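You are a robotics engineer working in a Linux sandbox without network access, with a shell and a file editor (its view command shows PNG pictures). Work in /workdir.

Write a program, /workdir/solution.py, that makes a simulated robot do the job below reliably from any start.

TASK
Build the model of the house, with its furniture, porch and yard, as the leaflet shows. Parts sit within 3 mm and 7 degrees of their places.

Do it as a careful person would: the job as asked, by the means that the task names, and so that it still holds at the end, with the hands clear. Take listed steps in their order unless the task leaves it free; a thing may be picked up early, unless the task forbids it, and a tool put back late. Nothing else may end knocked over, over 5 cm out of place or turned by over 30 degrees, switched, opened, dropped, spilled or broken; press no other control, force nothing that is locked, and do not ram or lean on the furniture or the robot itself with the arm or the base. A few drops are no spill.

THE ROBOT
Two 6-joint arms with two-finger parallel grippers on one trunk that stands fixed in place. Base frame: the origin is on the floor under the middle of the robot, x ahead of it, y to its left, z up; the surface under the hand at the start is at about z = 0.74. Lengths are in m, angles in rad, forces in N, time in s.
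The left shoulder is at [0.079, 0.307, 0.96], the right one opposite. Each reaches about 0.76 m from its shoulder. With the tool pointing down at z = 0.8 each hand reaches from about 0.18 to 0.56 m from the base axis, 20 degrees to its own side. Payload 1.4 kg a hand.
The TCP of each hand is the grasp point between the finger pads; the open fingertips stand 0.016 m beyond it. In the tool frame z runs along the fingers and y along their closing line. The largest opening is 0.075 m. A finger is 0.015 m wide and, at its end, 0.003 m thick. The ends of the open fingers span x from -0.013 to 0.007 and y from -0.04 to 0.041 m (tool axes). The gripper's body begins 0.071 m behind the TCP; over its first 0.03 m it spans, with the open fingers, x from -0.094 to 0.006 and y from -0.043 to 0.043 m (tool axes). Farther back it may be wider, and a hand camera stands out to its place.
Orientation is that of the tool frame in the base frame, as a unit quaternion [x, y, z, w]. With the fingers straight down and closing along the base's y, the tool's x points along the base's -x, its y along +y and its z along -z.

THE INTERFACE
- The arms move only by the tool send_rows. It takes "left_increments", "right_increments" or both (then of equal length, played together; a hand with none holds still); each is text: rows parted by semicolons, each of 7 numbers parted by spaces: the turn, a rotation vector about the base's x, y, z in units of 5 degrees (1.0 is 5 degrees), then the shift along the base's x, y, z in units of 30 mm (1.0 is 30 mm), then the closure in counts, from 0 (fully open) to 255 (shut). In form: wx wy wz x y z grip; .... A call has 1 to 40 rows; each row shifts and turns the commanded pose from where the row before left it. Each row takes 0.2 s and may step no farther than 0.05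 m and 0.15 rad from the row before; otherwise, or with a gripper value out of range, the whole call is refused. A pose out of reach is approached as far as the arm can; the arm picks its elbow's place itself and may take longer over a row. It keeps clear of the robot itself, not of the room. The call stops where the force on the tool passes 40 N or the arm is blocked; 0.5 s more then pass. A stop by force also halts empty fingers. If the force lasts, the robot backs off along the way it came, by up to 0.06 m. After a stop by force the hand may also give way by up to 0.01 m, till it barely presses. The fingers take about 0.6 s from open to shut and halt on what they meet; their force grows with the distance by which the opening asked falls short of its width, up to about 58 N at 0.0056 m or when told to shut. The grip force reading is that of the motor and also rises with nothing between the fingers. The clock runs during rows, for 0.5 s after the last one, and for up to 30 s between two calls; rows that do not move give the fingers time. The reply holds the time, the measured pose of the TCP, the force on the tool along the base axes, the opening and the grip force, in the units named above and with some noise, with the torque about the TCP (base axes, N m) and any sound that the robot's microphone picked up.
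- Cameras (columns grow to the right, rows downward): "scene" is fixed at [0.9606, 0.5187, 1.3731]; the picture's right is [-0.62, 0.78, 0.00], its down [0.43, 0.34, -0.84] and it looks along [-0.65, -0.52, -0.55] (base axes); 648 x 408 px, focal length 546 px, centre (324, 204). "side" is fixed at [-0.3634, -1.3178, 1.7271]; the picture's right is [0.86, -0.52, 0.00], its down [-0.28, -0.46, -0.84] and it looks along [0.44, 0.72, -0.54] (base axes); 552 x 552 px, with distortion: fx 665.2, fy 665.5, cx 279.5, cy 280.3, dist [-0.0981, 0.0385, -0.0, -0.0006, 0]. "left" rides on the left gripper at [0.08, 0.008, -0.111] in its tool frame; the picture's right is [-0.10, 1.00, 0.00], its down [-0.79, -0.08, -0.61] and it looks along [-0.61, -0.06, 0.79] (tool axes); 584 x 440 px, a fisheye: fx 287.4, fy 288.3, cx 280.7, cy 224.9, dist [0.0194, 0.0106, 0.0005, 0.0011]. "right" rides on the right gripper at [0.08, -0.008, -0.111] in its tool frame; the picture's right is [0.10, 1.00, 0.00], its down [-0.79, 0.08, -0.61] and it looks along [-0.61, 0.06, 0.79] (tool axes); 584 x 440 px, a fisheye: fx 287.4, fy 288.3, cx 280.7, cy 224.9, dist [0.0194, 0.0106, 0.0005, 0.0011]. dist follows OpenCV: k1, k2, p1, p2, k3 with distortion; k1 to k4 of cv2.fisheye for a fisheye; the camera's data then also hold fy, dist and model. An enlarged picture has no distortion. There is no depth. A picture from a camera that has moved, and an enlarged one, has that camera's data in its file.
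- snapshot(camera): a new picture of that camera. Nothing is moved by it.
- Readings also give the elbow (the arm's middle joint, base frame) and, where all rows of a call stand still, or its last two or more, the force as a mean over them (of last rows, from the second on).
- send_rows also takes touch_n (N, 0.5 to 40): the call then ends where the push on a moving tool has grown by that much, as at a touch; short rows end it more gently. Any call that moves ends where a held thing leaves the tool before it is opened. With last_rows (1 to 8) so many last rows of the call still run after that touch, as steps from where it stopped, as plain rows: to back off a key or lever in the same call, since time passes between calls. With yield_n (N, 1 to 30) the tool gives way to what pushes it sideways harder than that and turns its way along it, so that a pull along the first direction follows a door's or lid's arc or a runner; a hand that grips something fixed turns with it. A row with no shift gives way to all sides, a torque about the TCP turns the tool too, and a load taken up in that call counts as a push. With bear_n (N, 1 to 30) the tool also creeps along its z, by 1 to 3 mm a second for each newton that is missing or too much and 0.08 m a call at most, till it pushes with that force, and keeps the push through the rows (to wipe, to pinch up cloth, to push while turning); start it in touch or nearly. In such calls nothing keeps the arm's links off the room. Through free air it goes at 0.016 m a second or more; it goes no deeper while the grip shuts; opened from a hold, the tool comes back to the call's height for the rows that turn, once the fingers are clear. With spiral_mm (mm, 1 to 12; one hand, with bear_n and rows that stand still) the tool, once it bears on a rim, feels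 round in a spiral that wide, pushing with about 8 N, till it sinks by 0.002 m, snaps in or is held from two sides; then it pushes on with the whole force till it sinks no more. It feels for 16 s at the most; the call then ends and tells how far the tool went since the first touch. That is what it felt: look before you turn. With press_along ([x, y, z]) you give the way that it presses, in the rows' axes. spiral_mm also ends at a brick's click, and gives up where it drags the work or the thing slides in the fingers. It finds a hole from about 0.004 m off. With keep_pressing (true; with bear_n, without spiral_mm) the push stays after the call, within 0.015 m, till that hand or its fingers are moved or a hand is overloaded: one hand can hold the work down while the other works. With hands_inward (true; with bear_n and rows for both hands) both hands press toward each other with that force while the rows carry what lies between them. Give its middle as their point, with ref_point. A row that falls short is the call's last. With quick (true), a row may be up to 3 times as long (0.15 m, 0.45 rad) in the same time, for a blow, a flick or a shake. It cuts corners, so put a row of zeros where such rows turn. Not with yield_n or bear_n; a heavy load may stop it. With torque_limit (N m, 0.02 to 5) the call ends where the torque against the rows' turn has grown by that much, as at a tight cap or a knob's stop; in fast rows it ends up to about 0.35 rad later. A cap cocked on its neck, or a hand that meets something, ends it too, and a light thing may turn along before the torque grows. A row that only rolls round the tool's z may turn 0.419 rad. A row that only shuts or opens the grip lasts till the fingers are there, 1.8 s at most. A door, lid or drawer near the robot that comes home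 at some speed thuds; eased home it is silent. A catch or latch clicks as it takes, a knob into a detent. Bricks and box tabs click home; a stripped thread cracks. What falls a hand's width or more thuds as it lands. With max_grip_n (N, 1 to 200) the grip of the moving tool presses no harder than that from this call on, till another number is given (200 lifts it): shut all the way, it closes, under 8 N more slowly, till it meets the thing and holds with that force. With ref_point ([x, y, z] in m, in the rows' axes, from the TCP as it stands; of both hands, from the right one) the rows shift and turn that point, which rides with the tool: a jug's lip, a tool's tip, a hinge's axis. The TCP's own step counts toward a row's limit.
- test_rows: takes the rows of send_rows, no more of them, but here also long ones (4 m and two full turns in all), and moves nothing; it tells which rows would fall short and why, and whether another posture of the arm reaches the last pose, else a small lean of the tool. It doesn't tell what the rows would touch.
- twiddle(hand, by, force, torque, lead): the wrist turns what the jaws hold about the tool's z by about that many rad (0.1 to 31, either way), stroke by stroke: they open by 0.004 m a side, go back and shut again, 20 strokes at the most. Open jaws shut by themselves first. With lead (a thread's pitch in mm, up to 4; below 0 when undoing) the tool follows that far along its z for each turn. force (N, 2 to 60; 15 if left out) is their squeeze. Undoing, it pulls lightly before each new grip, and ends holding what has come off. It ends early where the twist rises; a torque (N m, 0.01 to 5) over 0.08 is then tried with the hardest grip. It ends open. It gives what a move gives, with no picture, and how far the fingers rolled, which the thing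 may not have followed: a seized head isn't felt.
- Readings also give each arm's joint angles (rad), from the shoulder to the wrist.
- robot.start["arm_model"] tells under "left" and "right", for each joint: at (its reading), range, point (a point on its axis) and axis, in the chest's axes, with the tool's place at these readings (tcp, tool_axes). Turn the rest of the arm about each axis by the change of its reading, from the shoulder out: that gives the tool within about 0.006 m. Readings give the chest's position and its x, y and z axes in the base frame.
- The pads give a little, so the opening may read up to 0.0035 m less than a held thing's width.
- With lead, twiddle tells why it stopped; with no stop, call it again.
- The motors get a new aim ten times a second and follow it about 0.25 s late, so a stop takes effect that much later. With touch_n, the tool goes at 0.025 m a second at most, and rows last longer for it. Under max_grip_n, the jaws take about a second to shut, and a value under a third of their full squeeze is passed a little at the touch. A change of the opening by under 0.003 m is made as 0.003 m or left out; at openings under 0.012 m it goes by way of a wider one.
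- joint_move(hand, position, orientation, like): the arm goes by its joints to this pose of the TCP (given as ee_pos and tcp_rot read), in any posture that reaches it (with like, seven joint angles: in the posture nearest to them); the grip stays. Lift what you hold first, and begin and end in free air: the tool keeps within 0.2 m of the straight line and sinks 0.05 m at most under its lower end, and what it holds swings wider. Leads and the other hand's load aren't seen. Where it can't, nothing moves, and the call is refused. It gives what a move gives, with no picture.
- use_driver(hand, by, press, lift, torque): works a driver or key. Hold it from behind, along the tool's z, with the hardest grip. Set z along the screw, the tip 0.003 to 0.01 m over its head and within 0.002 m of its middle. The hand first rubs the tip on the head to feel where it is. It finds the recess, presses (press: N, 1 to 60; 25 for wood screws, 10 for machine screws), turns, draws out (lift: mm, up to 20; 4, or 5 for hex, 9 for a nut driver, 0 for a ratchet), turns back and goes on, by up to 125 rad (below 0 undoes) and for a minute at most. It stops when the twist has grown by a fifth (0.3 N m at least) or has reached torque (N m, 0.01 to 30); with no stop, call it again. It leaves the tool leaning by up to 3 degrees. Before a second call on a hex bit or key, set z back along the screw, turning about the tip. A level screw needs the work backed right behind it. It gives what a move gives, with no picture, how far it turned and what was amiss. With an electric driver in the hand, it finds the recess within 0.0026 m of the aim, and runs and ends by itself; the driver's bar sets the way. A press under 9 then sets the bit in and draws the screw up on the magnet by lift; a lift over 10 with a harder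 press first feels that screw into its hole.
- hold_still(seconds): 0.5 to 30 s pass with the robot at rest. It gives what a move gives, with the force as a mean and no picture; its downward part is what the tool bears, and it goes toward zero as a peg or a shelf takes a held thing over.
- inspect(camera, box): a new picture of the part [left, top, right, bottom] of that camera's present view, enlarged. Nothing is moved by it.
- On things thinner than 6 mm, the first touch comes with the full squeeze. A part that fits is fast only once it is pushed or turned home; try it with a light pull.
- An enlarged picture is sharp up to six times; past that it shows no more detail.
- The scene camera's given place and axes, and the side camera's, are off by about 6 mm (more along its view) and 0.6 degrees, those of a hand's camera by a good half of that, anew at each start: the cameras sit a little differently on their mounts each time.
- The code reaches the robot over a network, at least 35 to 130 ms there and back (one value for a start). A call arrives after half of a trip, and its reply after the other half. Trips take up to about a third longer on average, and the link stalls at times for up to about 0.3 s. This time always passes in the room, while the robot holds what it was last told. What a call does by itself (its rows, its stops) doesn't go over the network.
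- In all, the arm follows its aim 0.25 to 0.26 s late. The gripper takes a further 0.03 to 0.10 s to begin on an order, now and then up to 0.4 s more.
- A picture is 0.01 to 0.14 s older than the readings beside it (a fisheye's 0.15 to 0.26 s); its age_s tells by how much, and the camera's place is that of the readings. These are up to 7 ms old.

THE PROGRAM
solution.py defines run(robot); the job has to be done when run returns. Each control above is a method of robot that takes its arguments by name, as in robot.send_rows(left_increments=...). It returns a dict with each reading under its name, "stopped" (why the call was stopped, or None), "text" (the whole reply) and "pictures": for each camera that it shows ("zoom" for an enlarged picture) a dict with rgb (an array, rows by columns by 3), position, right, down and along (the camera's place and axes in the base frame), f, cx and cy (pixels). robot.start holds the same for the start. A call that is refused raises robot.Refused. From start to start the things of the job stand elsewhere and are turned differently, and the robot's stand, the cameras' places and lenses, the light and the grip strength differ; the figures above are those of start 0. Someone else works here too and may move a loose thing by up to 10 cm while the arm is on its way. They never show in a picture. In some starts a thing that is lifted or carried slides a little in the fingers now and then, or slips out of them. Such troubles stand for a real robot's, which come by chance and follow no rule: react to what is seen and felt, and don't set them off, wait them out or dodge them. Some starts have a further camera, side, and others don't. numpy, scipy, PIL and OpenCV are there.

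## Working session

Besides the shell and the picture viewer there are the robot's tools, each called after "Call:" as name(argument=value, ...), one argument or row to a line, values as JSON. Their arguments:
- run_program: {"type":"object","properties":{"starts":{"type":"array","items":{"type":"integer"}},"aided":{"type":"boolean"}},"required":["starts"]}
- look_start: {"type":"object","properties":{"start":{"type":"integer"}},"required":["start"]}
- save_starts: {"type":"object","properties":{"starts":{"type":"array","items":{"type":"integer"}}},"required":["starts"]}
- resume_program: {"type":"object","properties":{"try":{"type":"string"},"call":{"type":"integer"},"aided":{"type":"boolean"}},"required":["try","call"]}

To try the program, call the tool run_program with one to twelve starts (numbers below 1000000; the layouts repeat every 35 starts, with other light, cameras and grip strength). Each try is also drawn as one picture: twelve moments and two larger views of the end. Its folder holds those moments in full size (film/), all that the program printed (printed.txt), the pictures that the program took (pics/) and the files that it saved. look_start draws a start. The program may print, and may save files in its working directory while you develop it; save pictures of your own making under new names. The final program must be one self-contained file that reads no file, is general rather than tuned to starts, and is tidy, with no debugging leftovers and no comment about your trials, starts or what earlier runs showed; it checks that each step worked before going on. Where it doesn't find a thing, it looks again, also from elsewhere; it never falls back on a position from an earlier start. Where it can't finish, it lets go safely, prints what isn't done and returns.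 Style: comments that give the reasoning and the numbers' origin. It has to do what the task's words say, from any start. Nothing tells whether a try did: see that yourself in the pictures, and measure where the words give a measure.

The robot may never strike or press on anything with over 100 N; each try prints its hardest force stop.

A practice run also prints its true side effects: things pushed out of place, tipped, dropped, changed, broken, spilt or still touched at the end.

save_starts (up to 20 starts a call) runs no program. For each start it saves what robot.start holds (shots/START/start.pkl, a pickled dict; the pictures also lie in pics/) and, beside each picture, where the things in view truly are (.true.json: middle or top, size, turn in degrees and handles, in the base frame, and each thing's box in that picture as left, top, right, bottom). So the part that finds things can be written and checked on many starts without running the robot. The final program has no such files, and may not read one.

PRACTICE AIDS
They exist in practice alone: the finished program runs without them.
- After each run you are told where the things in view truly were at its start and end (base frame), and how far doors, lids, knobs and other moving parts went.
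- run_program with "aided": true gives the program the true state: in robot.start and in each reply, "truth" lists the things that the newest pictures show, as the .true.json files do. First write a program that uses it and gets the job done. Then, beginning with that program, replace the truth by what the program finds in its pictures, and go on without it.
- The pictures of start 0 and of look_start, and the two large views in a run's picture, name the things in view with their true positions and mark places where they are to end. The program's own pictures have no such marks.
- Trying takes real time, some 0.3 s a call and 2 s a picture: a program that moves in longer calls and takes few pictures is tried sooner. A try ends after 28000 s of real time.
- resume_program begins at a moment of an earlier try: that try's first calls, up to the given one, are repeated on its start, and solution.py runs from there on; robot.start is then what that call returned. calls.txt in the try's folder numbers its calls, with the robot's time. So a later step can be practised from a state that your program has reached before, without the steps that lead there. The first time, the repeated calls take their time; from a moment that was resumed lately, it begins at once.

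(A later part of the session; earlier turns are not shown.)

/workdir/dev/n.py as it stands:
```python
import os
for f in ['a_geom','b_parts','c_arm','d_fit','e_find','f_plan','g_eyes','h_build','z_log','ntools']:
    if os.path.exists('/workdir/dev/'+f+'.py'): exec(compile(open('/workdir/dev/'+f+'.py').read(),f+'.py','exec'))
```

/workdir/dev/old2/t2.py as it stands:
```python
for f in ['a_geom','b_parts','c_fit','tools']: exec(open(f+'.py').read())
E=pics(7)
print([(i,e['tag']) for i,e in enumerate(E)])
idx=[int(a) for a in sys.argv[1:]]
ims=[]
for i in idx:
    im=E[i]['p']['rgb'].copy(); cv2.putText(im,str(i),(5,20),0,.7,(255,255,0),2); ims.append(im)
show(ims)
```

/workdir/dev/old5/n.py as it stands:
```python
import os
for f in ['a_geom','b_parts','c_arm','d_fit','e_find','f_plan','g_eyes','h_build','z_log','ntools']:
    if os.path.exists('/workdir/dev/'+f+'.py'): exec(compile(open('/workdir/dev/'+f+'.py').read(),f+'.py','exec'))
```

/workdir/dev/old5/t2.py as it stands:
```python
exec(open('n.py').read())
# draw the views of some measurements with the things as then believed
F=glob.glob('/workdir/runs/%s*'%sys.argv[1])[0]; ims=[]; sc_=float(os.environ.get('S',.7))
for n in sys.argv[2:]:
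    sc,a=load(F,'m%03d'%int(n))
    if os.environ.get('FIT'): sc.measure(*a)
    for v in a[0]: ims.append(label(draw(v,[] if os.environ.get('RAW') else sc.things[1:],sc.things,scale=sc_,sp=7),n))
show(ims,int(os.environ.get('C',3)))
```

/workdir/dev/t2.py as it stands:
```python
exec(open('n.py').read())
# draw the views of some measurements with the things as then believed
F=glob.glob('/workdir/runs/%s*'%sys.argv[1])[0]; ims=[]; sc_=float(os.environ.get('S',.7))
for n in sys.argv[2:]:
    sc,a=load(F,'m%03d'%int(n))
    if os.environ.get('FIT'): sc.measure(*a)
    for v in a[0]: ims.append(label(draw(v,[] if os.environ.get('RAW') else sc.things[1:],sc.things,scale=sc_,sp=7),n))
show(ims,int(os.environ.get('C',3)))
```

Call:
run_program(
  starts=[0,5,2,19,20,4,11,13],
)

```text
start 0: the program ran to its end; ended at 2493 s after 1496 calls; force stops 0; side effects: none; picture: runs/025_start0/film.png
truly, at the start (base frame, m): model lawn base middle [0.345, -0.031, 0.76], turned -94.0 degrees; brick doorway wall middle [0.245, 0.2, 0.788], turned -90.0 degrees; long brick wall middle [0.335, 0.2, 0.788], turned -90.0 degrees; short brick wall middle [0.44, 0.135, 0.788], turned 0.0 degrees; short brick wall middle [0.44, 0.225, 0.788], turned 0.0 degrees; long blue wall middle [0.2, 0.2, 0.788], turned -90.0 degrees; long blue wall middle [0.29, 0.2, 0.788], turned -90.0 degrees; short blue wall middle [0.44, 0.18, 0.788], turned 0.0 degrees; short blue wall middle [0.44, 0.27, 0.788], turned 0.0 degrees; tiny dining table middle [0.215, 0.335, 0.764], turned -90.0 degrees; tiny sofa middle [0.314, 0.432, 0.755], turned 177.0 degrees; tiny bed middle [0.295, 0.365, 0.764], turned 99.0 degrees; porch column middle [0.47, -0.44, 0.785], turned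 -90.0 degrees; porch column middle [0.26, -0.44, 0.785], turned -90.0 degrees; porch roof middle [0.432, 0.313, 0.761], turned -170.0 degrees; model tree middle [0.315, -0.44, 0.786], turned -90.0 degrees
truly, at the end (base frame, m): model lawn base middle [0.345, -0.031, 0.76], turned -94.0 degrees; brick doorway wall middle [0.321, -0.03, 0.798], turned -94.0 degrees; long brick wall middle [0.425, -0.037, 0.798], turned -94.0 degrees; short brick wall middle [0.368, -0.105, 0.798], turned -4.0 degrees; short brick wall middle [0.377, 0.039, 0.798], turned -4.0 degrees; long blue wall middle [0.2, 0.2, 0.788], turned -90.0 degrees; long blue wall middle [0.29, 0.2, 0.788], turned -90.0 degrees; short blue wall middle [0.44, 0.18, 0.788], turned 0.0 degrees; short blue wall middle [0.44, 0.27, 0.788], turned 0.0 degrees; tiny dining table middle [0.371, -0.065, 0.778], turned 86.0 degrees; tiny sofa middle [0.387, -0.006, 0.778], turned -94.0 degrees; tiny bed middle [0.365, 0.014, 0.859], turned -89.0 degrees; porch column middle [0.292, -0.047, 0.795], turned 86.0 degrees; porch column middle [0.294, -0.009, 0.795], turned -4.0 degrees; porch roof middle [0.293, -0.028, 0.833], turned 86.0 degrees; model tree middle [0.286, 0.073, 0.796], turned 63.0 degrees
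TROUBLE c619 step 14 the bed did not go in
TROUBLE c672 step 14 the bed did not go in
TROUBLE c722 step 14 the bed did not go in
TROUBLE c774 step 14 the bed did not go in
TROUBLE c830 step 14 the bed did not go in
TROUBLE c877 step 14 the bed did not go in
TROUBLE c936 step 14 the bed did not go in
TROUBLE c997 step 14 the bed did not go in
TROUBLE c1056 step 14 the bed did not go in
TROUBLE c1105 step 14 the bed did not go in
TROUBLE c1151 step 14 the bed did not go in
TROUBLE c1203 step 14 the bed did not go in
TROUBLE c1260 step 14 the bed did not go in
TROUBLE c1317 step 14 the bed did not go in
TROUBLE c1364 step 14 the bed did not go in
TROUBLE c1423 step 14 the bed did not go in
TROUBLE c1479 step 14 the bed did not go in
seated 13 worst [1.8 2. ] confirms 8
time 1934 calls 1496

start 5: the program ran to its end; ended at 2151 s after 966 calls; force stops 0; side effects: none; picture: runs/025_start5/film.png
truly, at the start (base frame, m): model lawn base middle [0.395, -0.1, 0.76], turned -90.0 degrees; brick doorway wall middle [0.295, 0.15, 0.788], turned -90.0 degrees; long brick wall middle [0.385, 0.15, 0.788], turned -90.0 degrees; short brick wall middle [0.49, 0.085, 0.788], turned 0.0 degrees; short brick wall middle [0.49, 0.175, 0.788], turned 0.0 degrees; long blue wall middle [0.25, 0.15, 0.788], turned -90.0 degrees; long blue wall middle [0.34, 0.15, 0.788], turned -90.0 degrees; short blue wall middle [0.49, 0.13, 0.788], turned 0.0 degrees; short blue wall middle [0.49, 0.22, 0.788], turned 0.0 degrees; tiny dining table middle [0.265, 0.285, 0.764], turned -90.0 degrees; tiny sofa middle [0.485, 0.39, 0.755], turned -159.0 degrees; tiny bed middle [0.377, 0.385, 0.755], turned -26.0 degrees; porch column middle [0.52, -0.49, 0.785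], turned -90.0 degrees; porch column middle [0.31, -0.49, 0.785], turned -90.0 degrees; porch roof middle [0.593, 0.269, 0.757], turned -121.0 degrees; model tree middle [0.373, -0.432, 0.782], turned 1.0 degrees
truly, at the end (base frame, m): model lawn base middle [0.395, -0.1, 0.76], turned -90.0 degrees; brick doorway wall middle [0.371, -0.101, 0.798], turned -90.0 degrees; long brick wall middle [0.475, -0.101, 0.798], turned -90.0 degrees; short brick wall middle [0.423, -0.172, 0.798], turned 0.0 degrees; short brick wall middle [0.423, -0.028, 0.798], turned 0.0 degrees; long blue wall middle [0.476, -0.1, 0.871], turned -90.0 degrees; long blue wall middle [0.372, -0.1, 0.871], turned -90.0 degrees; short blue wall middle [0.424, -0.172, 0.871], turned -1.0 degrees; short blue wall middle [0.424, -0.028, 0.871], turned 0.0 degrees; tiny dining table middle [0.423, -0.132, 0.778], turned -90.0 degrees; tiny sofa middle [0.435, -0.073, 0.778], turned -90.0 degrees; tiny bed middle [0.424, -0.142, 0.851], turned -90.0 degrees; porch column middle [0.343, -0.119, 0.795], turned 0.0 degrees; porch column middle [0.343, -0.081, 0.795], turned 0.0 degrees; porch roof middle [0.343, -0.1, 0.833], turned -90.0 degrees; model tree middle [0.329, 0.0, 0.796], turned -166.0 degrees
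TROUBLE c783 step 17 the short blue wall did not go in
seated 20 worst [2.3 2.6] confirms 9
time 1499 calls 966

start 2: the program ran to its end; ended at 2470 s after 960 calls; force stops 0; side effects: none; picture: runs/025_start2/film.png
truly, at the start (base frame, m): model lawn base middle [0.315, -0.026, 0.76], turned 89.0 degrees; brick doorway wall middle [0.245, 0.2, 0.788], turned -90.0 degrees; long brick wall middle [0.335, 0.2, 0.788], turned -90.0 degrees; short brick wall middle [0.44, 0.135, 0.788], turned 0.0 degrees; short brick wall middle [0.44, 0.225, 0.788], turned 0.0 degrees; long blue wall middle [0.2, 0.2, 0.788], turned -90.0 degrees; long blue wall middle [0.29, 0.2, 0.788], turned -90.0 degrees; short blue wall middle [0.44, 0.18, 0.788], turned 0.0 degrees; short blue wall middle [0.44, 0.27, 0.788], turned 0.0 degrees; tiny dining table middle [0.245, 0.427, 0.753], turned 68.0 degrees; tiny sofa middle [0.316, 0.378, 0.764], turned -40.0 degrees; tiny bed middle [0.407, 0.44, 0.755], turned 161.0 degrees; porch column middle [0.47, -0.44, 0.785], turned -90.0 degrees; porch column middle [0.26, -0.44, 0.785], turned -90.0 degrees; porch roof middle [0.507, 0.326, 0.761], turned 28.0 degrees; model tree middle [0.315, -0.44, 0.786], turned -90.0 degrees
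truly, at the end (base frame, m): model lawn base middle [0.315, -0.026, 0.76], turned 89.0 degrees; brick doorway wall middle [0.339, -0.027, 0.798], turned -91.0 degrees; long brick wall middle [0.235, -0.025, 0.798], turned -91.0 degrees; short brick wall middle [0.288, 0.046, 0.798], turned -1.0 degrees; short brick wall middle [0.286, -0.098, 0.798], turned -1.0 degrees; long blue wall middle [0.236, -0.025, 0.871], turned -91.0 degrees; long blue wall middle [0.34, -0.026, 0.871], turned -91.0 degrees; short blue wall middle [0.289, 0.047, 0.871], turned -1.0 degrees; short blue wall middle [0.287, -0.098, 0.871], turned -1.0 degrees; tiny dining table middle [0.288, 0.006, 0.778], turned 89.0 degrees; tiny sofa middle [0.275, -0.053, 0.778], turned 89.0 degrees; tiny bed middle [0.288, 0.017, 0.851], turned 89.0 degrees; porch column middle [0.366, -0.046, 0.795], turned -1.0 degrees; porch column middle [0.367, -0.008, 0.795], turned -91.0 degrees; porch roof middle [0.367, -0.027, 0.833], turned -91.0 degrees; model tree middle [0.255, 0.083, 0.796], turned 1.0 degrees
  !! call 151 stopped in row 9 (left hand): the held thing left the tool; the commanded pose is now the measured one []
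TROUBLE c151 step 2 the left arm stopped: stopped in row 9 (left hand): the held thing left the tool; the commanded pose is now the measured one
TROUBLE c173 step 2 no grasp brings the table to its place
TROUBLE c180 step 2 the table needs another grasp
TROUBLE c180 step 2 no grasp brings the table to its place
TROUBLE c185 step 2 no grasp brings the table to its place
TROUBLE c192 step 2 the table needs another grasp
TROUBLE c192 step 2 no grasp brings the table to its place
TROUBLE c197 step 2 no grasp brings the table to its place
seated 20 worst [1.1 3.8] confirms 17
time 1693 calls 960

start 19: the program ran to its end; ended at 1634 s after 655 calls; force stops 0; side effects: none; picture: runs/025_start19/film.png
truly, at the start (base frame, m): model lawn base middle [0.367, -0.028, 0.76], turned 175.0 degrees; brick doorway wall middle [0.245, 0.2, 0.788], turned -90.0 degrees; long brick wall middle [0.335, 0.2, 0.788], turned -90.0 degrees; short brick wall middle [0.44, 0.135, 0.788], turned 0.0 degrees; short brick wall middle [0.44, 0.225, 0.788], turned 0.0 degrees; long blue wall middle [0.2, 0.2, 0.788], turned -90.0 degrees; long blue wall middle [0.29, 0.2, 0.788], turned -90.0 degrees; short blue wall middle [0.44, 0.18, 0.788], turned 0.0 degrees; short blue wall middle [0.44, 0.27, 0.788], turned 0.0 degrees; tiny dining table middle [0.215, 0.335, 0.764], turned -90.0 degrees; tiny sofa middle [0.501, 0.434, 0.752], turned 173.0 degrees; tiny bed middle [0.409, 0.387, 0.764], turned -156.0 degrees; porch column middle [0.47, -0.44, 0.785], turned -90.0 degrees; porch column middle [0.26, -0.44, 0.785], turned -90.0 degrees; porch roof middle [0.488, 0.348, 0.761], turned -153.0 degrees; model tree middle [0.309, -0.408, 0.782], turned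 80.0 degrees
truly, at the end (base frame, m): model lawn base middle [0.367, -0.028, 0.76], turned 175.0 degrees; brick doorway wall middle [0.369, -0.004, 0.798], turned -5.0 degrees; long brick wall middle [0.361, -0.108, 0.798], turned -5.0 degrees; short brick wall middle [0.293, -0.05, 0.798], turned -95.0 degrees; short brick wall middle [0.437, -0.062, 0.798], turned -94.0 degrees; long blue wall middle [0.2, 0.2, 0.788], turned -90.0 degrees; long blue wall middle [0.29, 0.2, 0.788], turned -90.0 degrees; short blue wall middle [0.44, 0.18, 0.788], turned 0.0 degrees; short blue wall middle [0.44, 0.27, 0.788], turned 0.0 degrees; tiny dining table middle [0.333, -0.053, 0.778], turned 175.0 degrees; tiny sofa middle [0.392, -0.07, 0.778], turned 175.0 degrees; tiny bed middle [0.409, 0.387, 0.764], turned -156.0 degrees; porch column middle [0.39, 0.022, 0.795], turned -5.0 degrees; porch column middle [0.352, 0.025, 0.795], turned -5.0 degrees; porch roof middle [0.315, 0.028, 0.783], turned -177.0 degrees; model tree middle [0.309, -0.408, 0.782], turned 80.0 degrees
TROUBLE c108 step 1 the sofa does not show before the left hand
TROUBLE c114 step 1 the sofa does not show before the left hand
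TROUBLE c121 step 1 the sofa does not show before the left hand
TROUBLE c147 step 1 no grasp brings the sofa to its place
TROUBLE c153 step 1 no grasp brings the sofa to its place
TROUBLE c191 step 1 the sofa does not show in the right hand
TROUBLE c205 step 1 the sofa does not show in the right hand
TROUBLE c218 step 1 the sofa does not show in the right hand
TROUBLE c245 step 1 the sofa does not show in the right hand
TROUBLE c249 step 1 the sofa does not show in the right hand
TROUBLE c584 step 9 no grasp brings the porch roof to its place
TROUBLE c590 step 9 no grasp brings the porch roof to its place
TROUBLE c594 step 9 no grasp brings the porch roof to its place
TROUBLE c598 step 9 no grasp brings the porch roof to its place
TROUBLE c602 step 9 no grasp brings the porch roof to its place
TROUBLE c606 step 9 no grasp brings the porch roof to its place
TROUBLE c610 step 9 no grasp brings the porch roof to its place
TROUBLE c614 step 9 no grasp brings the porch roof to its place
TROUBLE c618 step 9 no grasp brings the porch roof to its place
TROUBLE c622 step 9 no grasp brings the porch roof to its place
TROUBLE c626 step 9 no grasp brings the porch roof to its place
TROUBLE c630 step 9 no grasp brings the porch roof to its place
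TROUBLE c639 step 9 the porch roof needs another grasp
TROUBLE c639 step 9 no grasp brings the porch roof to its place
TROUBLE c646 step 9 no grasp brings the porch roof to its place
TROUBLE c650 step 9 no grasp brings the porch roof to its place
TROUBLE c654 step 9 no grasp brings the porch roof to its place
seated 8 worst [0.6 1.3] confirms 28
time 1169 calls 655

start 20: the program ran to its end; ended at 518 s after 144 calls; force stops 0; side effects: none; picture: runs/025_start20/film.png
truly, at the start (base frame, m): model lawn base middle [0.345, -0.05, 0.76], turned -90.0 degrees; brick doorway wall middle [0.245, 0.2, 0.788], turned -90.0 degrees; long brick wall middle [0.335, 0.2, 0.788], turned -90.0 degrees; short brick wall middle [0.44, 0.135, 0.788], turned 0.0 degrees; short brick wall middle [0.44, 0.225, 0.788], turned 0.0 degrees; long blue wall middle [0.2, 0.2, 0.788], turned -90.0 degrees; long blue wall middle [0.29, 0.2, 0.788], turned -90.0 degrees; short blue wall middle [0.44, 0.18, 0.788], turned 0.0 degrees; short blue wall middle [0.44, 0.27, 0.788], turned 0.0 degrees; tiny dining table middle [0.215, 0.335, 0.764], turned -90.0 degrees; tiny sofa middle [0.469, 0.435, 0.752], turned 50.0 degrees; tiny bed middle [0.483, 0.301, 0.764], turned -95.0 degrees; porch column middle [0.47, -0.44, 0.785], turned -90.0 degrees; porch column middle [0.26, -0.44, 0.785], turned -90.0 degrees; porch roof middle [0.34, 0.437, 0.752], turned -128.0 degrees; model tree middle [0.316, -0.413, 0.782], turned -126.0 degrees
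truly, at the end (base frame, m): model lawn base middle [0.345, -0.05, 0.76], turned -90.0 degrees; brick doorway wall middle [0.245, 0.2, 0.788], turned -90.0 degrees; long brick wall middle [0.335, 0.2, 0.788], turned -90.0 degrees; short brick wall middle [0.44, 0.135, 0.788], turned 0.0 degrees; short brick wall middle [0.44, 0.225, 0.788], turned 0.0 degrees; long blue wall middle [0.2, 0.2, 0.788], turned -90.0 degrees; long blue wall middle [0.29, 0.2, 0.788], turned -90.0 degrees; short blue wall middle [0.44, 0.18, 0.788], turned 0.0 degrees; short blue wall middle [0.44, 0.27, 0.788], turned 0.0 degrees; tiny dining table middle [0.215, 0.335, 0.764], turned -90.0 degrees; tiny sofa middle [0.271, -0.114, 0.783], turned -19.0 degrees; tiny bed middle [0.483, 0.301, 0.764], turned -95.0 degrees; porch column middle [0.47, -0.44, 0.785], turned -90.0 degrees; porch column middle [0.26, -0.44, 0.785], turned -90.0 degrees; porch roof middle [0.34, 0.437, 0.752], turned -128.0 degrees; model tree middle [0.316, -0.413, 0.782], turned -126.0 degrees
TROUBLE c104 step 1 the sofa does not show before the left hand
TROUBLE c111 step 1 the sofa does not show before the left hand
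TROUBLE c117 step 1 the sofa does not show before the left hand
TROUBLE c138 step 1 the sofa sits askew in the fingers
TROUBLE c138 step 1 no grasp brings the sofa to its place
TROUBLE c138 step 1 no grasp brings the sofa to its place
TROUBLE c138 step 1 no grasp brings the sofa to its place
TROUBLE c138 step 1 no grasp brings the sofa to its place
TROUBLE c138 step 1 no grasp brings the sofa to its place
TROUBLE c138 step 1 no grasp brings the sofa to its place
TROUBLE c138 step 1 no grasp brings the sofa to its place
TROUBLE c138 step 1 no grasp brings the sofa to its place
TROUBLE c138 step 1 no grasp brings the sofa to its place
TROUBLE c138 step 1 no grasp brings the sofa to its place
TROUBLE c138 step 1 no grasp brings the sofa to its place
TROUBLE c138 step 1 no grasp brings the sofa to its place
TROUBLE c138 step 1 no grasp brings the sofa to its place
seated 0 worst [0 0] confirms 11
time 442 calls 144

start 4: the program ran to its end; ended at 2235 s after 907 calls; force stops 0; side effects: none; picture: runs/025_start4/film.png
truly, at the start (base frame, m): model lawn base middle [0.341, -0.08, 0.76], turned -96.0 degrees; brick doorway wall middle [0.245, 0.15, 0.788], turned -90.0 degrees; long brick wall middle [0.335, 0.15, 0.788], turned -90.0 degrees; short brick wall middle [0.44, 0.085, 0.788], turned 0.0 degrees; short brick wall middle [0.44, 0.175, 0.788], turned 0.0 degrees; long blue wall middle [0.2, 0.15, 0.788], turned -90.0 degrees; long blue wall middle [0.29, 0.15, 0.788], turned -90.0 degrees; short blue wall middle [0.44, 0.13, 0.788], turned 0.0 degrees; short blue wall middle [0.44, 0.22, 0.788], turned 0.0 degrees; tiny dining table middle [0.215, 0.285, 0.764], turned -90.0 degrees; tiny sofa middle [0.522, 0.406, 0.755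], turned -99.0 degrees; tiny bed middle [0.357, 0.323, 0.764], turned 106.0 degrees; porch column middle [0.47, -0.49, 0.785], turned -90.0 degrees; porch column middle [0.26, -0.49, 0.785], turned -90.0 degrees; porch roof middle [0.459, 0.348, 0.761], turned -42.0 degrees; model tree middle [0.315, -0.49, 0.786], turned -90.0 degrees
truly, at the end (base frame, m): model lawn base middle [0.341, -0.08, 0.76], turned -96.0 degrees; brick doorway wall middle [0.317, -0.077, 0.798], turned -96.0 degrees; long brick wall middle [0.421, -0.089, 0.798], turned -96.0 degrees; short brick wall middle [0.361, -0.155, 0.798], turned -6.0 degrees; short brick wall middle [0.377, -0.012, 0.798], turned -6.0 degrees; long blue wall middle [0.422, -0.089, 0.871], turned -96.0 degrees; long blue wall middle [0.318, -0.077, 0.871], turned -97.0 degrees; short blue wall middle [0.361, -0.155, 0.871], turned -7.0 degrees; short blue wall middle [0.378, -0.012, 0.871], turned -7.0 degrees; tiny dining table middle [0.365, -0.115, 0.778], turned -96.0 degrees; tiny sofa middle [0.384, -0.057, 0.778], turned -96.0 degrees; tiny bed middle [0.366, -0.125, 0.851], turned -97.0 degrees; porch column middle [0.287, -0.093, 0.795], turned 84.0 degrees; porch column middle [0.291, -0.056, 0.795], turned 84.0 degrees; porch roof middle [0.289, -0.075, 0.833], turned -96.0 degrees; model tree middle [0.286, 0.027, 0.796], turned -71.0 degrees
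TROUBLE c105 step 1 the sofa does not show before the left hand
seated 20 worst [2.  3.3] confirms 13
time 1488 calls 907

start 11: the program ran to its end; ended at 2641 s after 1517 calls; force stops 0; side effects: none; picture: runs/025_start11/film.png
truly, at the start (base frame, m): model lawn base middle [0.374, -0.099, 0.76], turned -91.0 degrees; brick doorway wall middle [0.278, 0.152, 0.788], turned -91.0 degrees; long brick wall middle [0.368, 0.151, 0.788], turned -91.0 degrees; short brick wall middle [0.472, 0.084, 0.788], turned -1.0 degrees; short brick wall middle [0.473, 0.174, 0.788], turned -1.0 degrees; long blue wall middle [0.233, 0.153, 0.788], turned -91.0 degrees; long blue wall middle [0.323, 0.151, 0.788], turned -91.0 degrees; short blue wall middle [0.473, 0.129, 0.788], turned -1.0 degrees; short blue wall middle [0.474, 0.219, 0.788], turned -1.0 degrees; tiny dining table middle [0.275, 0.35, 0.764], turned -92.0 degrees; tiny sofa middle [0.319, 0.293, 0.764], turned 32.0 degrees; tiny bed middle [0.468, 0.299, 0.764], turned 95.0 degrees; porch column middle [0.494, -0.491, 0.785], turned -91.0 degrees; porch column middle [0.284, -0.488, 0.785], turned -91.0 degrees; porch roof middle [0.397, 0.36, 0.76], turned 52.0 degrees; model tree middle [0.334, -0.458, 0.782], turned -108.0 degrees
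truly, at the end (base frame, m): model lawn base middle [0.374, -0.1, 0.76], turned -91.0 degrees; brick doorway wall middle [0.35, -0.1, 0.798], turned -91.0 degrees; long brick wall middle [0.455, -0.101, 0.798], turned -91.0 degrees; short brick wall middle [0.401, -0.173, 0.798], turned -1.0 degrees; short brick wall middle [0.404, -0.028, 0.798], turned -1.0 degrees; long blue wall middle [0.233, 0.153, 0.788], turned -91.0 degrees; long blue wall middle [0.323, 0.151, 0.788], turned -91.0 degrees; short blue wall middle [0.473, 0.129, 0.788], turned -1.0 degrees; short blue wall middle [0.474, 0.219, 0.788], turned -1.0 degrees; tiny dining table middle [0.402, -0.132, 0.778], turned 89.0 degrees; tiny sofa middle [0.415, -0.072, 0.778], turned -91.0 degrees; tiny bed middle [0.393, -0.067, 0.859], turned -60.0 degrees; porch column middle [0.322, -0.118, 0.795], turned 89.0 degrees; porch column middle [0.323, -0.08, 0.795], turned 89.0 degrees; porch roof middle [0.323, -0.099, 0.833], turned -91.0 degrees; model tree middle [0.31, 0.001, 0.796], turned 27.0 degrees
 RESEAT c532 long_bric 4.7 6.0
TROUBLE c691 step 14 the bed did not go in
TROUBLE c740 step 14 the bed did not go in
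TROUBLE c790 step 14 the bed did not go in
TROUBLE c841 step 14 the bed did not go in
TROUBLE c891 step 14 the bed did not go in
TROUBLE c941 step 14 the bed did not go in
TROUBLE c994 step 14 the bed did not go in
TROUBLE c1042 step 14 the bed did not go in
TROUBLE c1090 step 14 the bed did not go in
TROUBLE c1141 step 14 the bed did not go in
TROUBLE c1193 step 14 the bed did not go in
TROUBLE c1246 step 14 the bed did not go in
TROUBLE c1299 step 14 the bed did not go in
TROUBLE c1343 step 14 the bed did not go in
TROUBLE c1387 step 14 the bed did not go in
TROUBLE c1444 step 14 the bed did not go in
TROUBLE c1497 step 14 the bed did not go in
seated 13 worst [2.3 1.1] confirms 10
time 1999 calls 1517

start 13: the program ran to its end; ended at 2313 s after 922 calls; force stops 0; side effects: none; picture: runs/025_start13/film.png
truly, at the start (base frame, m): model lawn base middle [0.395, -0.1, 0.76], turned -90.0 degrees; brick doorway wall middle [0.295, 0.15, 0.788], turned -90.0 degrees; long brick wall middle [0.385, 0.15, 0.788], turned -90.0 degrees; short brick wall middle [0.49, 0.085, 0.788], turned 0.0 degrees; short brick wall middle [0.49, 0.175, 0.788], turned 0.0 degrees; long blue wall middle [0.25, 0.15, 0.788], turned -90.0 degrees; long blue wall middle [0.34, 0.15, 0.788], turned -90.0 degrees; short blue wall middle [0.49, 0.13, 0.788], turned 0.0 degrees; short blue wall middle [0.49, 0.22, 0.788], turned 0.0 degrees; tiny dining table middle [0.265, 0.285, 0.764], turned -90.0 degrees; tiny sofa middle [0.397, 0.364, 0.755], turned 176.0 degrees; tiny bed middle [0.53, 0.284, 0.764], turned 42.0 degrees; porch column middle [0.52, -0.49, 0.785], turned -90.0 degrees; porch column middle [0.31, -0.49, 0.785], turned -90.0 degrees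; porch roof middle [0.547, 0.348, 0.761], turned -163.0 degrees; model tree middle [0.365, -0.49, 0.786], turned -90.0 degrees
truly, at the end (base frame, m): model lawn base middle [0.395, -0.1, 0.76], turned -90.0 degrees; brick doorway wall middle [0.371, -0.1, 0.798], turned -90.0 degrees; long brick wall middle [0.475, -0.1, 0.798], turned -90.0 degrees; short brick wall middle [0.423, -0.172, 0.798], turned 0.0 degrees; short brick wall middle [0.423, -0.028, 0.798], turned 0.0 degrees; long blue wall middle [0.476, -0.1, 0.871], turned -90.0 degrees; long blue wall middle [0.371, -0.1, 0.871], turned -90.0 degrees; short blue wall middle [0.424, -0.172, 0.871], turned 0.0 degrees; short blue wall middle [0.424, -0.028, 0.871], turned 0.0 degrees; tiny dining table middle [0.423, -0.132, 0.778], turned -90.0 degrees; tiny sofa middle [0.435, -0.073, 0.778], turned -90.0 degrees; porch column middle [0.343, -0.119, 0.795], turned 0.0 degrees; porch column middle [0.343, -0.081, 0.795], turned 0.0 degrees; porch roof middle [0.343, -0.101, 0.833], turned -90.0 degrees; model tree middle [0.329, 0.0, 0.796], turned -132.0 degrees; model tree middle [0.457, -0.208, 0.796], turned -63.0 degrees
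 RESEAT c425 sign 2.1 6.0
 RESEAT c775 upper_flo 1.5 0.6
seated 20 worst [2.2 3.3] confirms 12
time 1525 calls 922
```

```bash
cd /workdir/dev; export OMP_NUM_THREADS=1; ./lg 025_start0 560 622 | cut -c1-190 | head -70; S=.68 python3 t2.py 025_start0 $(./lg 025_start0 575 600 | grep -o "^ *m[0-9]*" | tr -d ' m' | head -3)
```

```text
  m123 c564 p[191, 192] ok 0.9s lawn_base 0.63/49 bed 0.71/375 | cam[0.1 -0.1 -0.1 -0.9 -0.2 0.3] cam[0.1 0.2 -0.1 0.6 -0.1 -0.3] bed[0.2 2.2 0.4 0.2 0.3 -1 ]
     rel [0.4 1.9 -0.8 4.2 -1.7 57 ]
   fix c565 5 [0.7 0 -0.2 -1.9 0.5 -0.3] lead [5 -15 18 -15 2 13] F [6 -9 3]
   glide c566 45 [0 0.1 0.1 0.4 0.5 0.8] lead [6 -13 19 -18 2 14] F [2 -2 0]
  m124 c568 p[193, 194] ok 0.8s lawn_base 0.52/10 bed 0.73/373 | cam[0 -0.1 0 -0.2 0 0.2] cam[0 0 0 0.2 -0.1 0 ] bed[0 -2 0.9 0.2 0.5 0.3]
     rel [0.4 -1.9 -0.3 -0.9 0.5 12.3]
   fix c569 2 [-0.7 0 0.1 2.4 1.6 0.6] lead [11 -3 14 -10 11 17] F [-1 2 0]
   fix c570 3 [-0.4 -0.1 -0.2 0.1 0.3 -0.4] lead [11 3 1 0 12 19] F [-1 1 -1]
   glide c571 9 [-0.2 -0.1 0.2 0.3 -0.2 5.4] lead [12 8 18 -20 13 17] F [2 -1 4]
   glide c572 4 [-0.1 -0.2 0.2 0.4 -1.4 1.6] lead [9 1 11 -6 9 9] F [1 0 1]
  m125 c574 p[195, 196] ok 1.4s lawn_base 0.51/10 bed 0.72/401 | cam[0 0.1 0 -0.2 0.2 -0.1] cam[0 0 0 0.2 0.1 0 ] bed[0 -0.2 0.8 0 0.4 -0.1]
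     rel [0 -0.2 0.2 0.8 0.1 12.9]
   fix c575 2 [0.4 0.5 0.1 -1.9 1.8 -3.2] lead [9 0 6 -7 11 10] F [-1 1 -1]
   fix c576 4 [-0.1 -0.1 0.1 0.9 -1.2 0.7] lead [10 -10 15 -11 11 9] F [2 0 0]
   fix c577 2 [-0.1 -0.1 0.1 0.9 -1.1 0.7] lead [10 -19 30 -22 11 8] F [1 -1 1]
   fix c578 2 [0.4 0.1 0 -1.3 1.8 -3.8] lead [8 -13 6 -9 7 7] F [1 -3 0]
   fix c579 4 [-0.2 0.1 -0.2 -0.4 -0.9 1.2] lead [10 -4 10 -7 6 10] F [-2 2 1]
   glide c580 11 [-0.1 -0.3 -0.1 0.7 -0.7 5.2] lead [8 -1 32 -29 10 17] F [3 -4 5]
   glide c581 4 [0 -0.1 0 0.1 0 -3.6] lead [7 -1 -8 10 4 15] F [1 -1 -1]
  m126 c583 p[197, 198] ok 0.8s lawn_base 0.50/10 bed 0.71/354 | cam[0 0 -0.1 -0.3 0 0.1] cam[0 0 0 0.1 -0.1 0 ] bed[-0.1 -0.1 0.6 0.1 0.4 -0.1]
     rel [0.2 0 0.2 0.1 -0.5 8.2]
   fix c584 3 [0 -0.1 0.1 0.3 -0.8 2.8] lead [8 -6 16 -9 4 7] F [-5 8 -2]
   fix c585 3 [-0.1 -0.2 -0.1 0.5 -0.9 1.3] lead [7 -16 25 -17 3 10] F [2 -2 0]
   fix c586 2 [0.2 0 -0.1 -0.6 0.6 -1.6] lead [6 -16 17 -14 2 14] F [2 -1 0]
   fix c587 2 [-0.3 0 0.1 0.2 -1.1 2.6] lead [7 -15 22 -12 5 13] F [-1 0 0]
   fix c588 3 [0.4 0.1 0 -0.5 1.6 -2.8] lead [7 -13 14 -14 7 11] F [0 -1 0]
   glide c589 7 [-0.2 0 0 -0.2 0.3 5 ] lead [8 1 20 -25 4 13] F [1 -2 4]
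   glide c590 5 [-0.4 -0.1 0 0.5 -0.8 2.6] lead [9 -3 13 -9 10 16] F [-1 1 -1]
  m127 c592 p[199, 200] ok 1.0s lawn_base 0.52/10 bed 0.70/408 | cam[0 0 0 0.2 0.3 0.1] cam[0 0 0 0.1 0.1 -0.1] bed[-0.1 0 0.8 -0.1 0.5 0.1]
     rel [0.1 -0.2 -0.2 0.2 1 14 ]
   fix c593 3 [-0.1 0 0 0.7 -0.1 0.6] lead [10 -4 22 -17 11 16] F [0 2 -1]
   glide c594 10 [-0.2 0 0 0.5 0 4.8] lead [11 -1 36 -32 14 18] F [2 -2 4]
   glide c595 5 [-0.2 0 0.1 0.4 0 -0.1] lead [12 -2 12 -6 14 16] F [0 0 0]
  m128 c597 p[201, 202] ok 1.0s lawn_base 0.51/11 bed 0.71/387 | cam[0 0 0 -0.1 0.1 0.3] cam[0 0 0 0.1 0 -0.1] bed[-0.1 0.1 0.9 0 0.5 0 ]
     rel [0 -0.1 0 -0.2 0.3 11.7]
   glide c598 10 [0 -0.2 0 -0.1 1 5 ] lead [10 9 21 -24 10 17] F [2 -1 4]
   glide c599 5 [0 -0.1 0 -1.1 -0.3 -0.7] lead [9 4 -1 2 6 13] F [-2 2 0]
  m129 c601 p[203, 204] ok 1.1s lawn_base 0.51/11 bed 0.71/381 | cam[0 0 -0.1 -0.1 -0.2 -0.2] cam[0 0 0 0.1 0.1 -0.1] bed[-0.1 -0.1 0.6 0 0.5 0 ]
     rel [0.1 -0.1 0.3 0.5 -1.3 10.5]
   fix c602 2 [0.1 0 0 -0.3 -1 -0.3] lead [8 -3 14 -7 5 9] F [-2 2 -1]
   fix c603 1 [0.3 0.1 0 -1 -0.1 -1.4] lead [6 -14 18 -15 3 7] F [1 -1 1]
   fix c604 2 [0.3 0.1 0 -1 0 -1.3] lead [5 -17 19 -16 2 6] F [0 1 0]
   fix c605 2 [-0.2 0.1 0 -0.2 -0.3 -0.3] lead [6 -14 14 -11 6 6] F [1 -2 -1]
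   glide c606 9 [-0.2 -0.1 0.1 -0.3 0.6 4.8] lead [7 7 15 -19 13 4] F [3 -3 4]
   glide c607 5 [0 -0.2 0.1 0.2 0.8 2 ] lead [7 4 2 -2 10 6] F [-1 2 0]
  m130 c609 p[205, 206] ok 0.8s lawn_base 0.52/14 bed 0.72/403 | cam[0 0 0 -0.3 -0.2 0.3] cam[0 0 0 0.1 -0.1 0 ] bed[0 0 0.8 0 0.5 0 ]
     rel [0.2 0 -0.2 -0.5 -0.2 13.9]
   fix c610 2 [-0.1 -0.3 -0.2 0.4 -0.2 2 ] lead [6 8 1 -7 2 14] F [1 1 0]
   fix c611 2 [-0.1 0.1 -0.1 -0.5 -0.2 -0.5] lead [6 8 -4 -1 6 14] F [0 0 0]
   glide c612 9 [0.2 0 0.3 0 0.2 5.6] lead [6 7 28 -30 10 8] F [2 -2 5]
   glide c613 4 [0.3 0.1 0.1 -0.3 0.5 -0.3] lead [5 -8 4 -5 5 7] F [-1 2 -1]
  m131 c615 p[207, 208] ok 1.1s lawn_base 0.52/12 bed 0.75/347 | cam[0.1 0 0 -0.2 -0.1 -0.6] cam[0 0 0 0.1 0 -0.1] bed[-0.3 -0.1 0.7 0 0.5 0 ]
     rel [0 0.2 0.2 -0.5 -0.8 10.5]
   fix c616 1 [0 -0.2 0.2 0.3 -0.2 0.2] lead [6 1 4 -3 3 4] F [3 -4 1]
   glide c617 10 [-0.1 -0.2 -0.1 0.3 0.1 4.4] lead [4 9 18 -20 1 6] F [1 -1 3]
   glide c618 5 [0.1 -0.1 -0.1 0.6 -0.3 0 ] lead [6 -1 9 -6 1 8] F [-1 2 -1]
   glide c619 12 [0.1 0.1 0 -0.4 0.4 -3.1] lead [5 3 -8 7 1 7] F [-2 0 -1]
TROUBLE c619 step 14 the bed did not go in
STEP c619 t986
 PUT c619 left bed seat (365.3 -90.3 844.3 yaw -93.6 lean 0.1) lean 10
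   travel left 2 1.8s [0.4 0.2 0.1 -1.2 1 -3.2]
   travel right 1 0.6s [0.3 0.6 -0.1 -0.8 0.5 -2.1]
```

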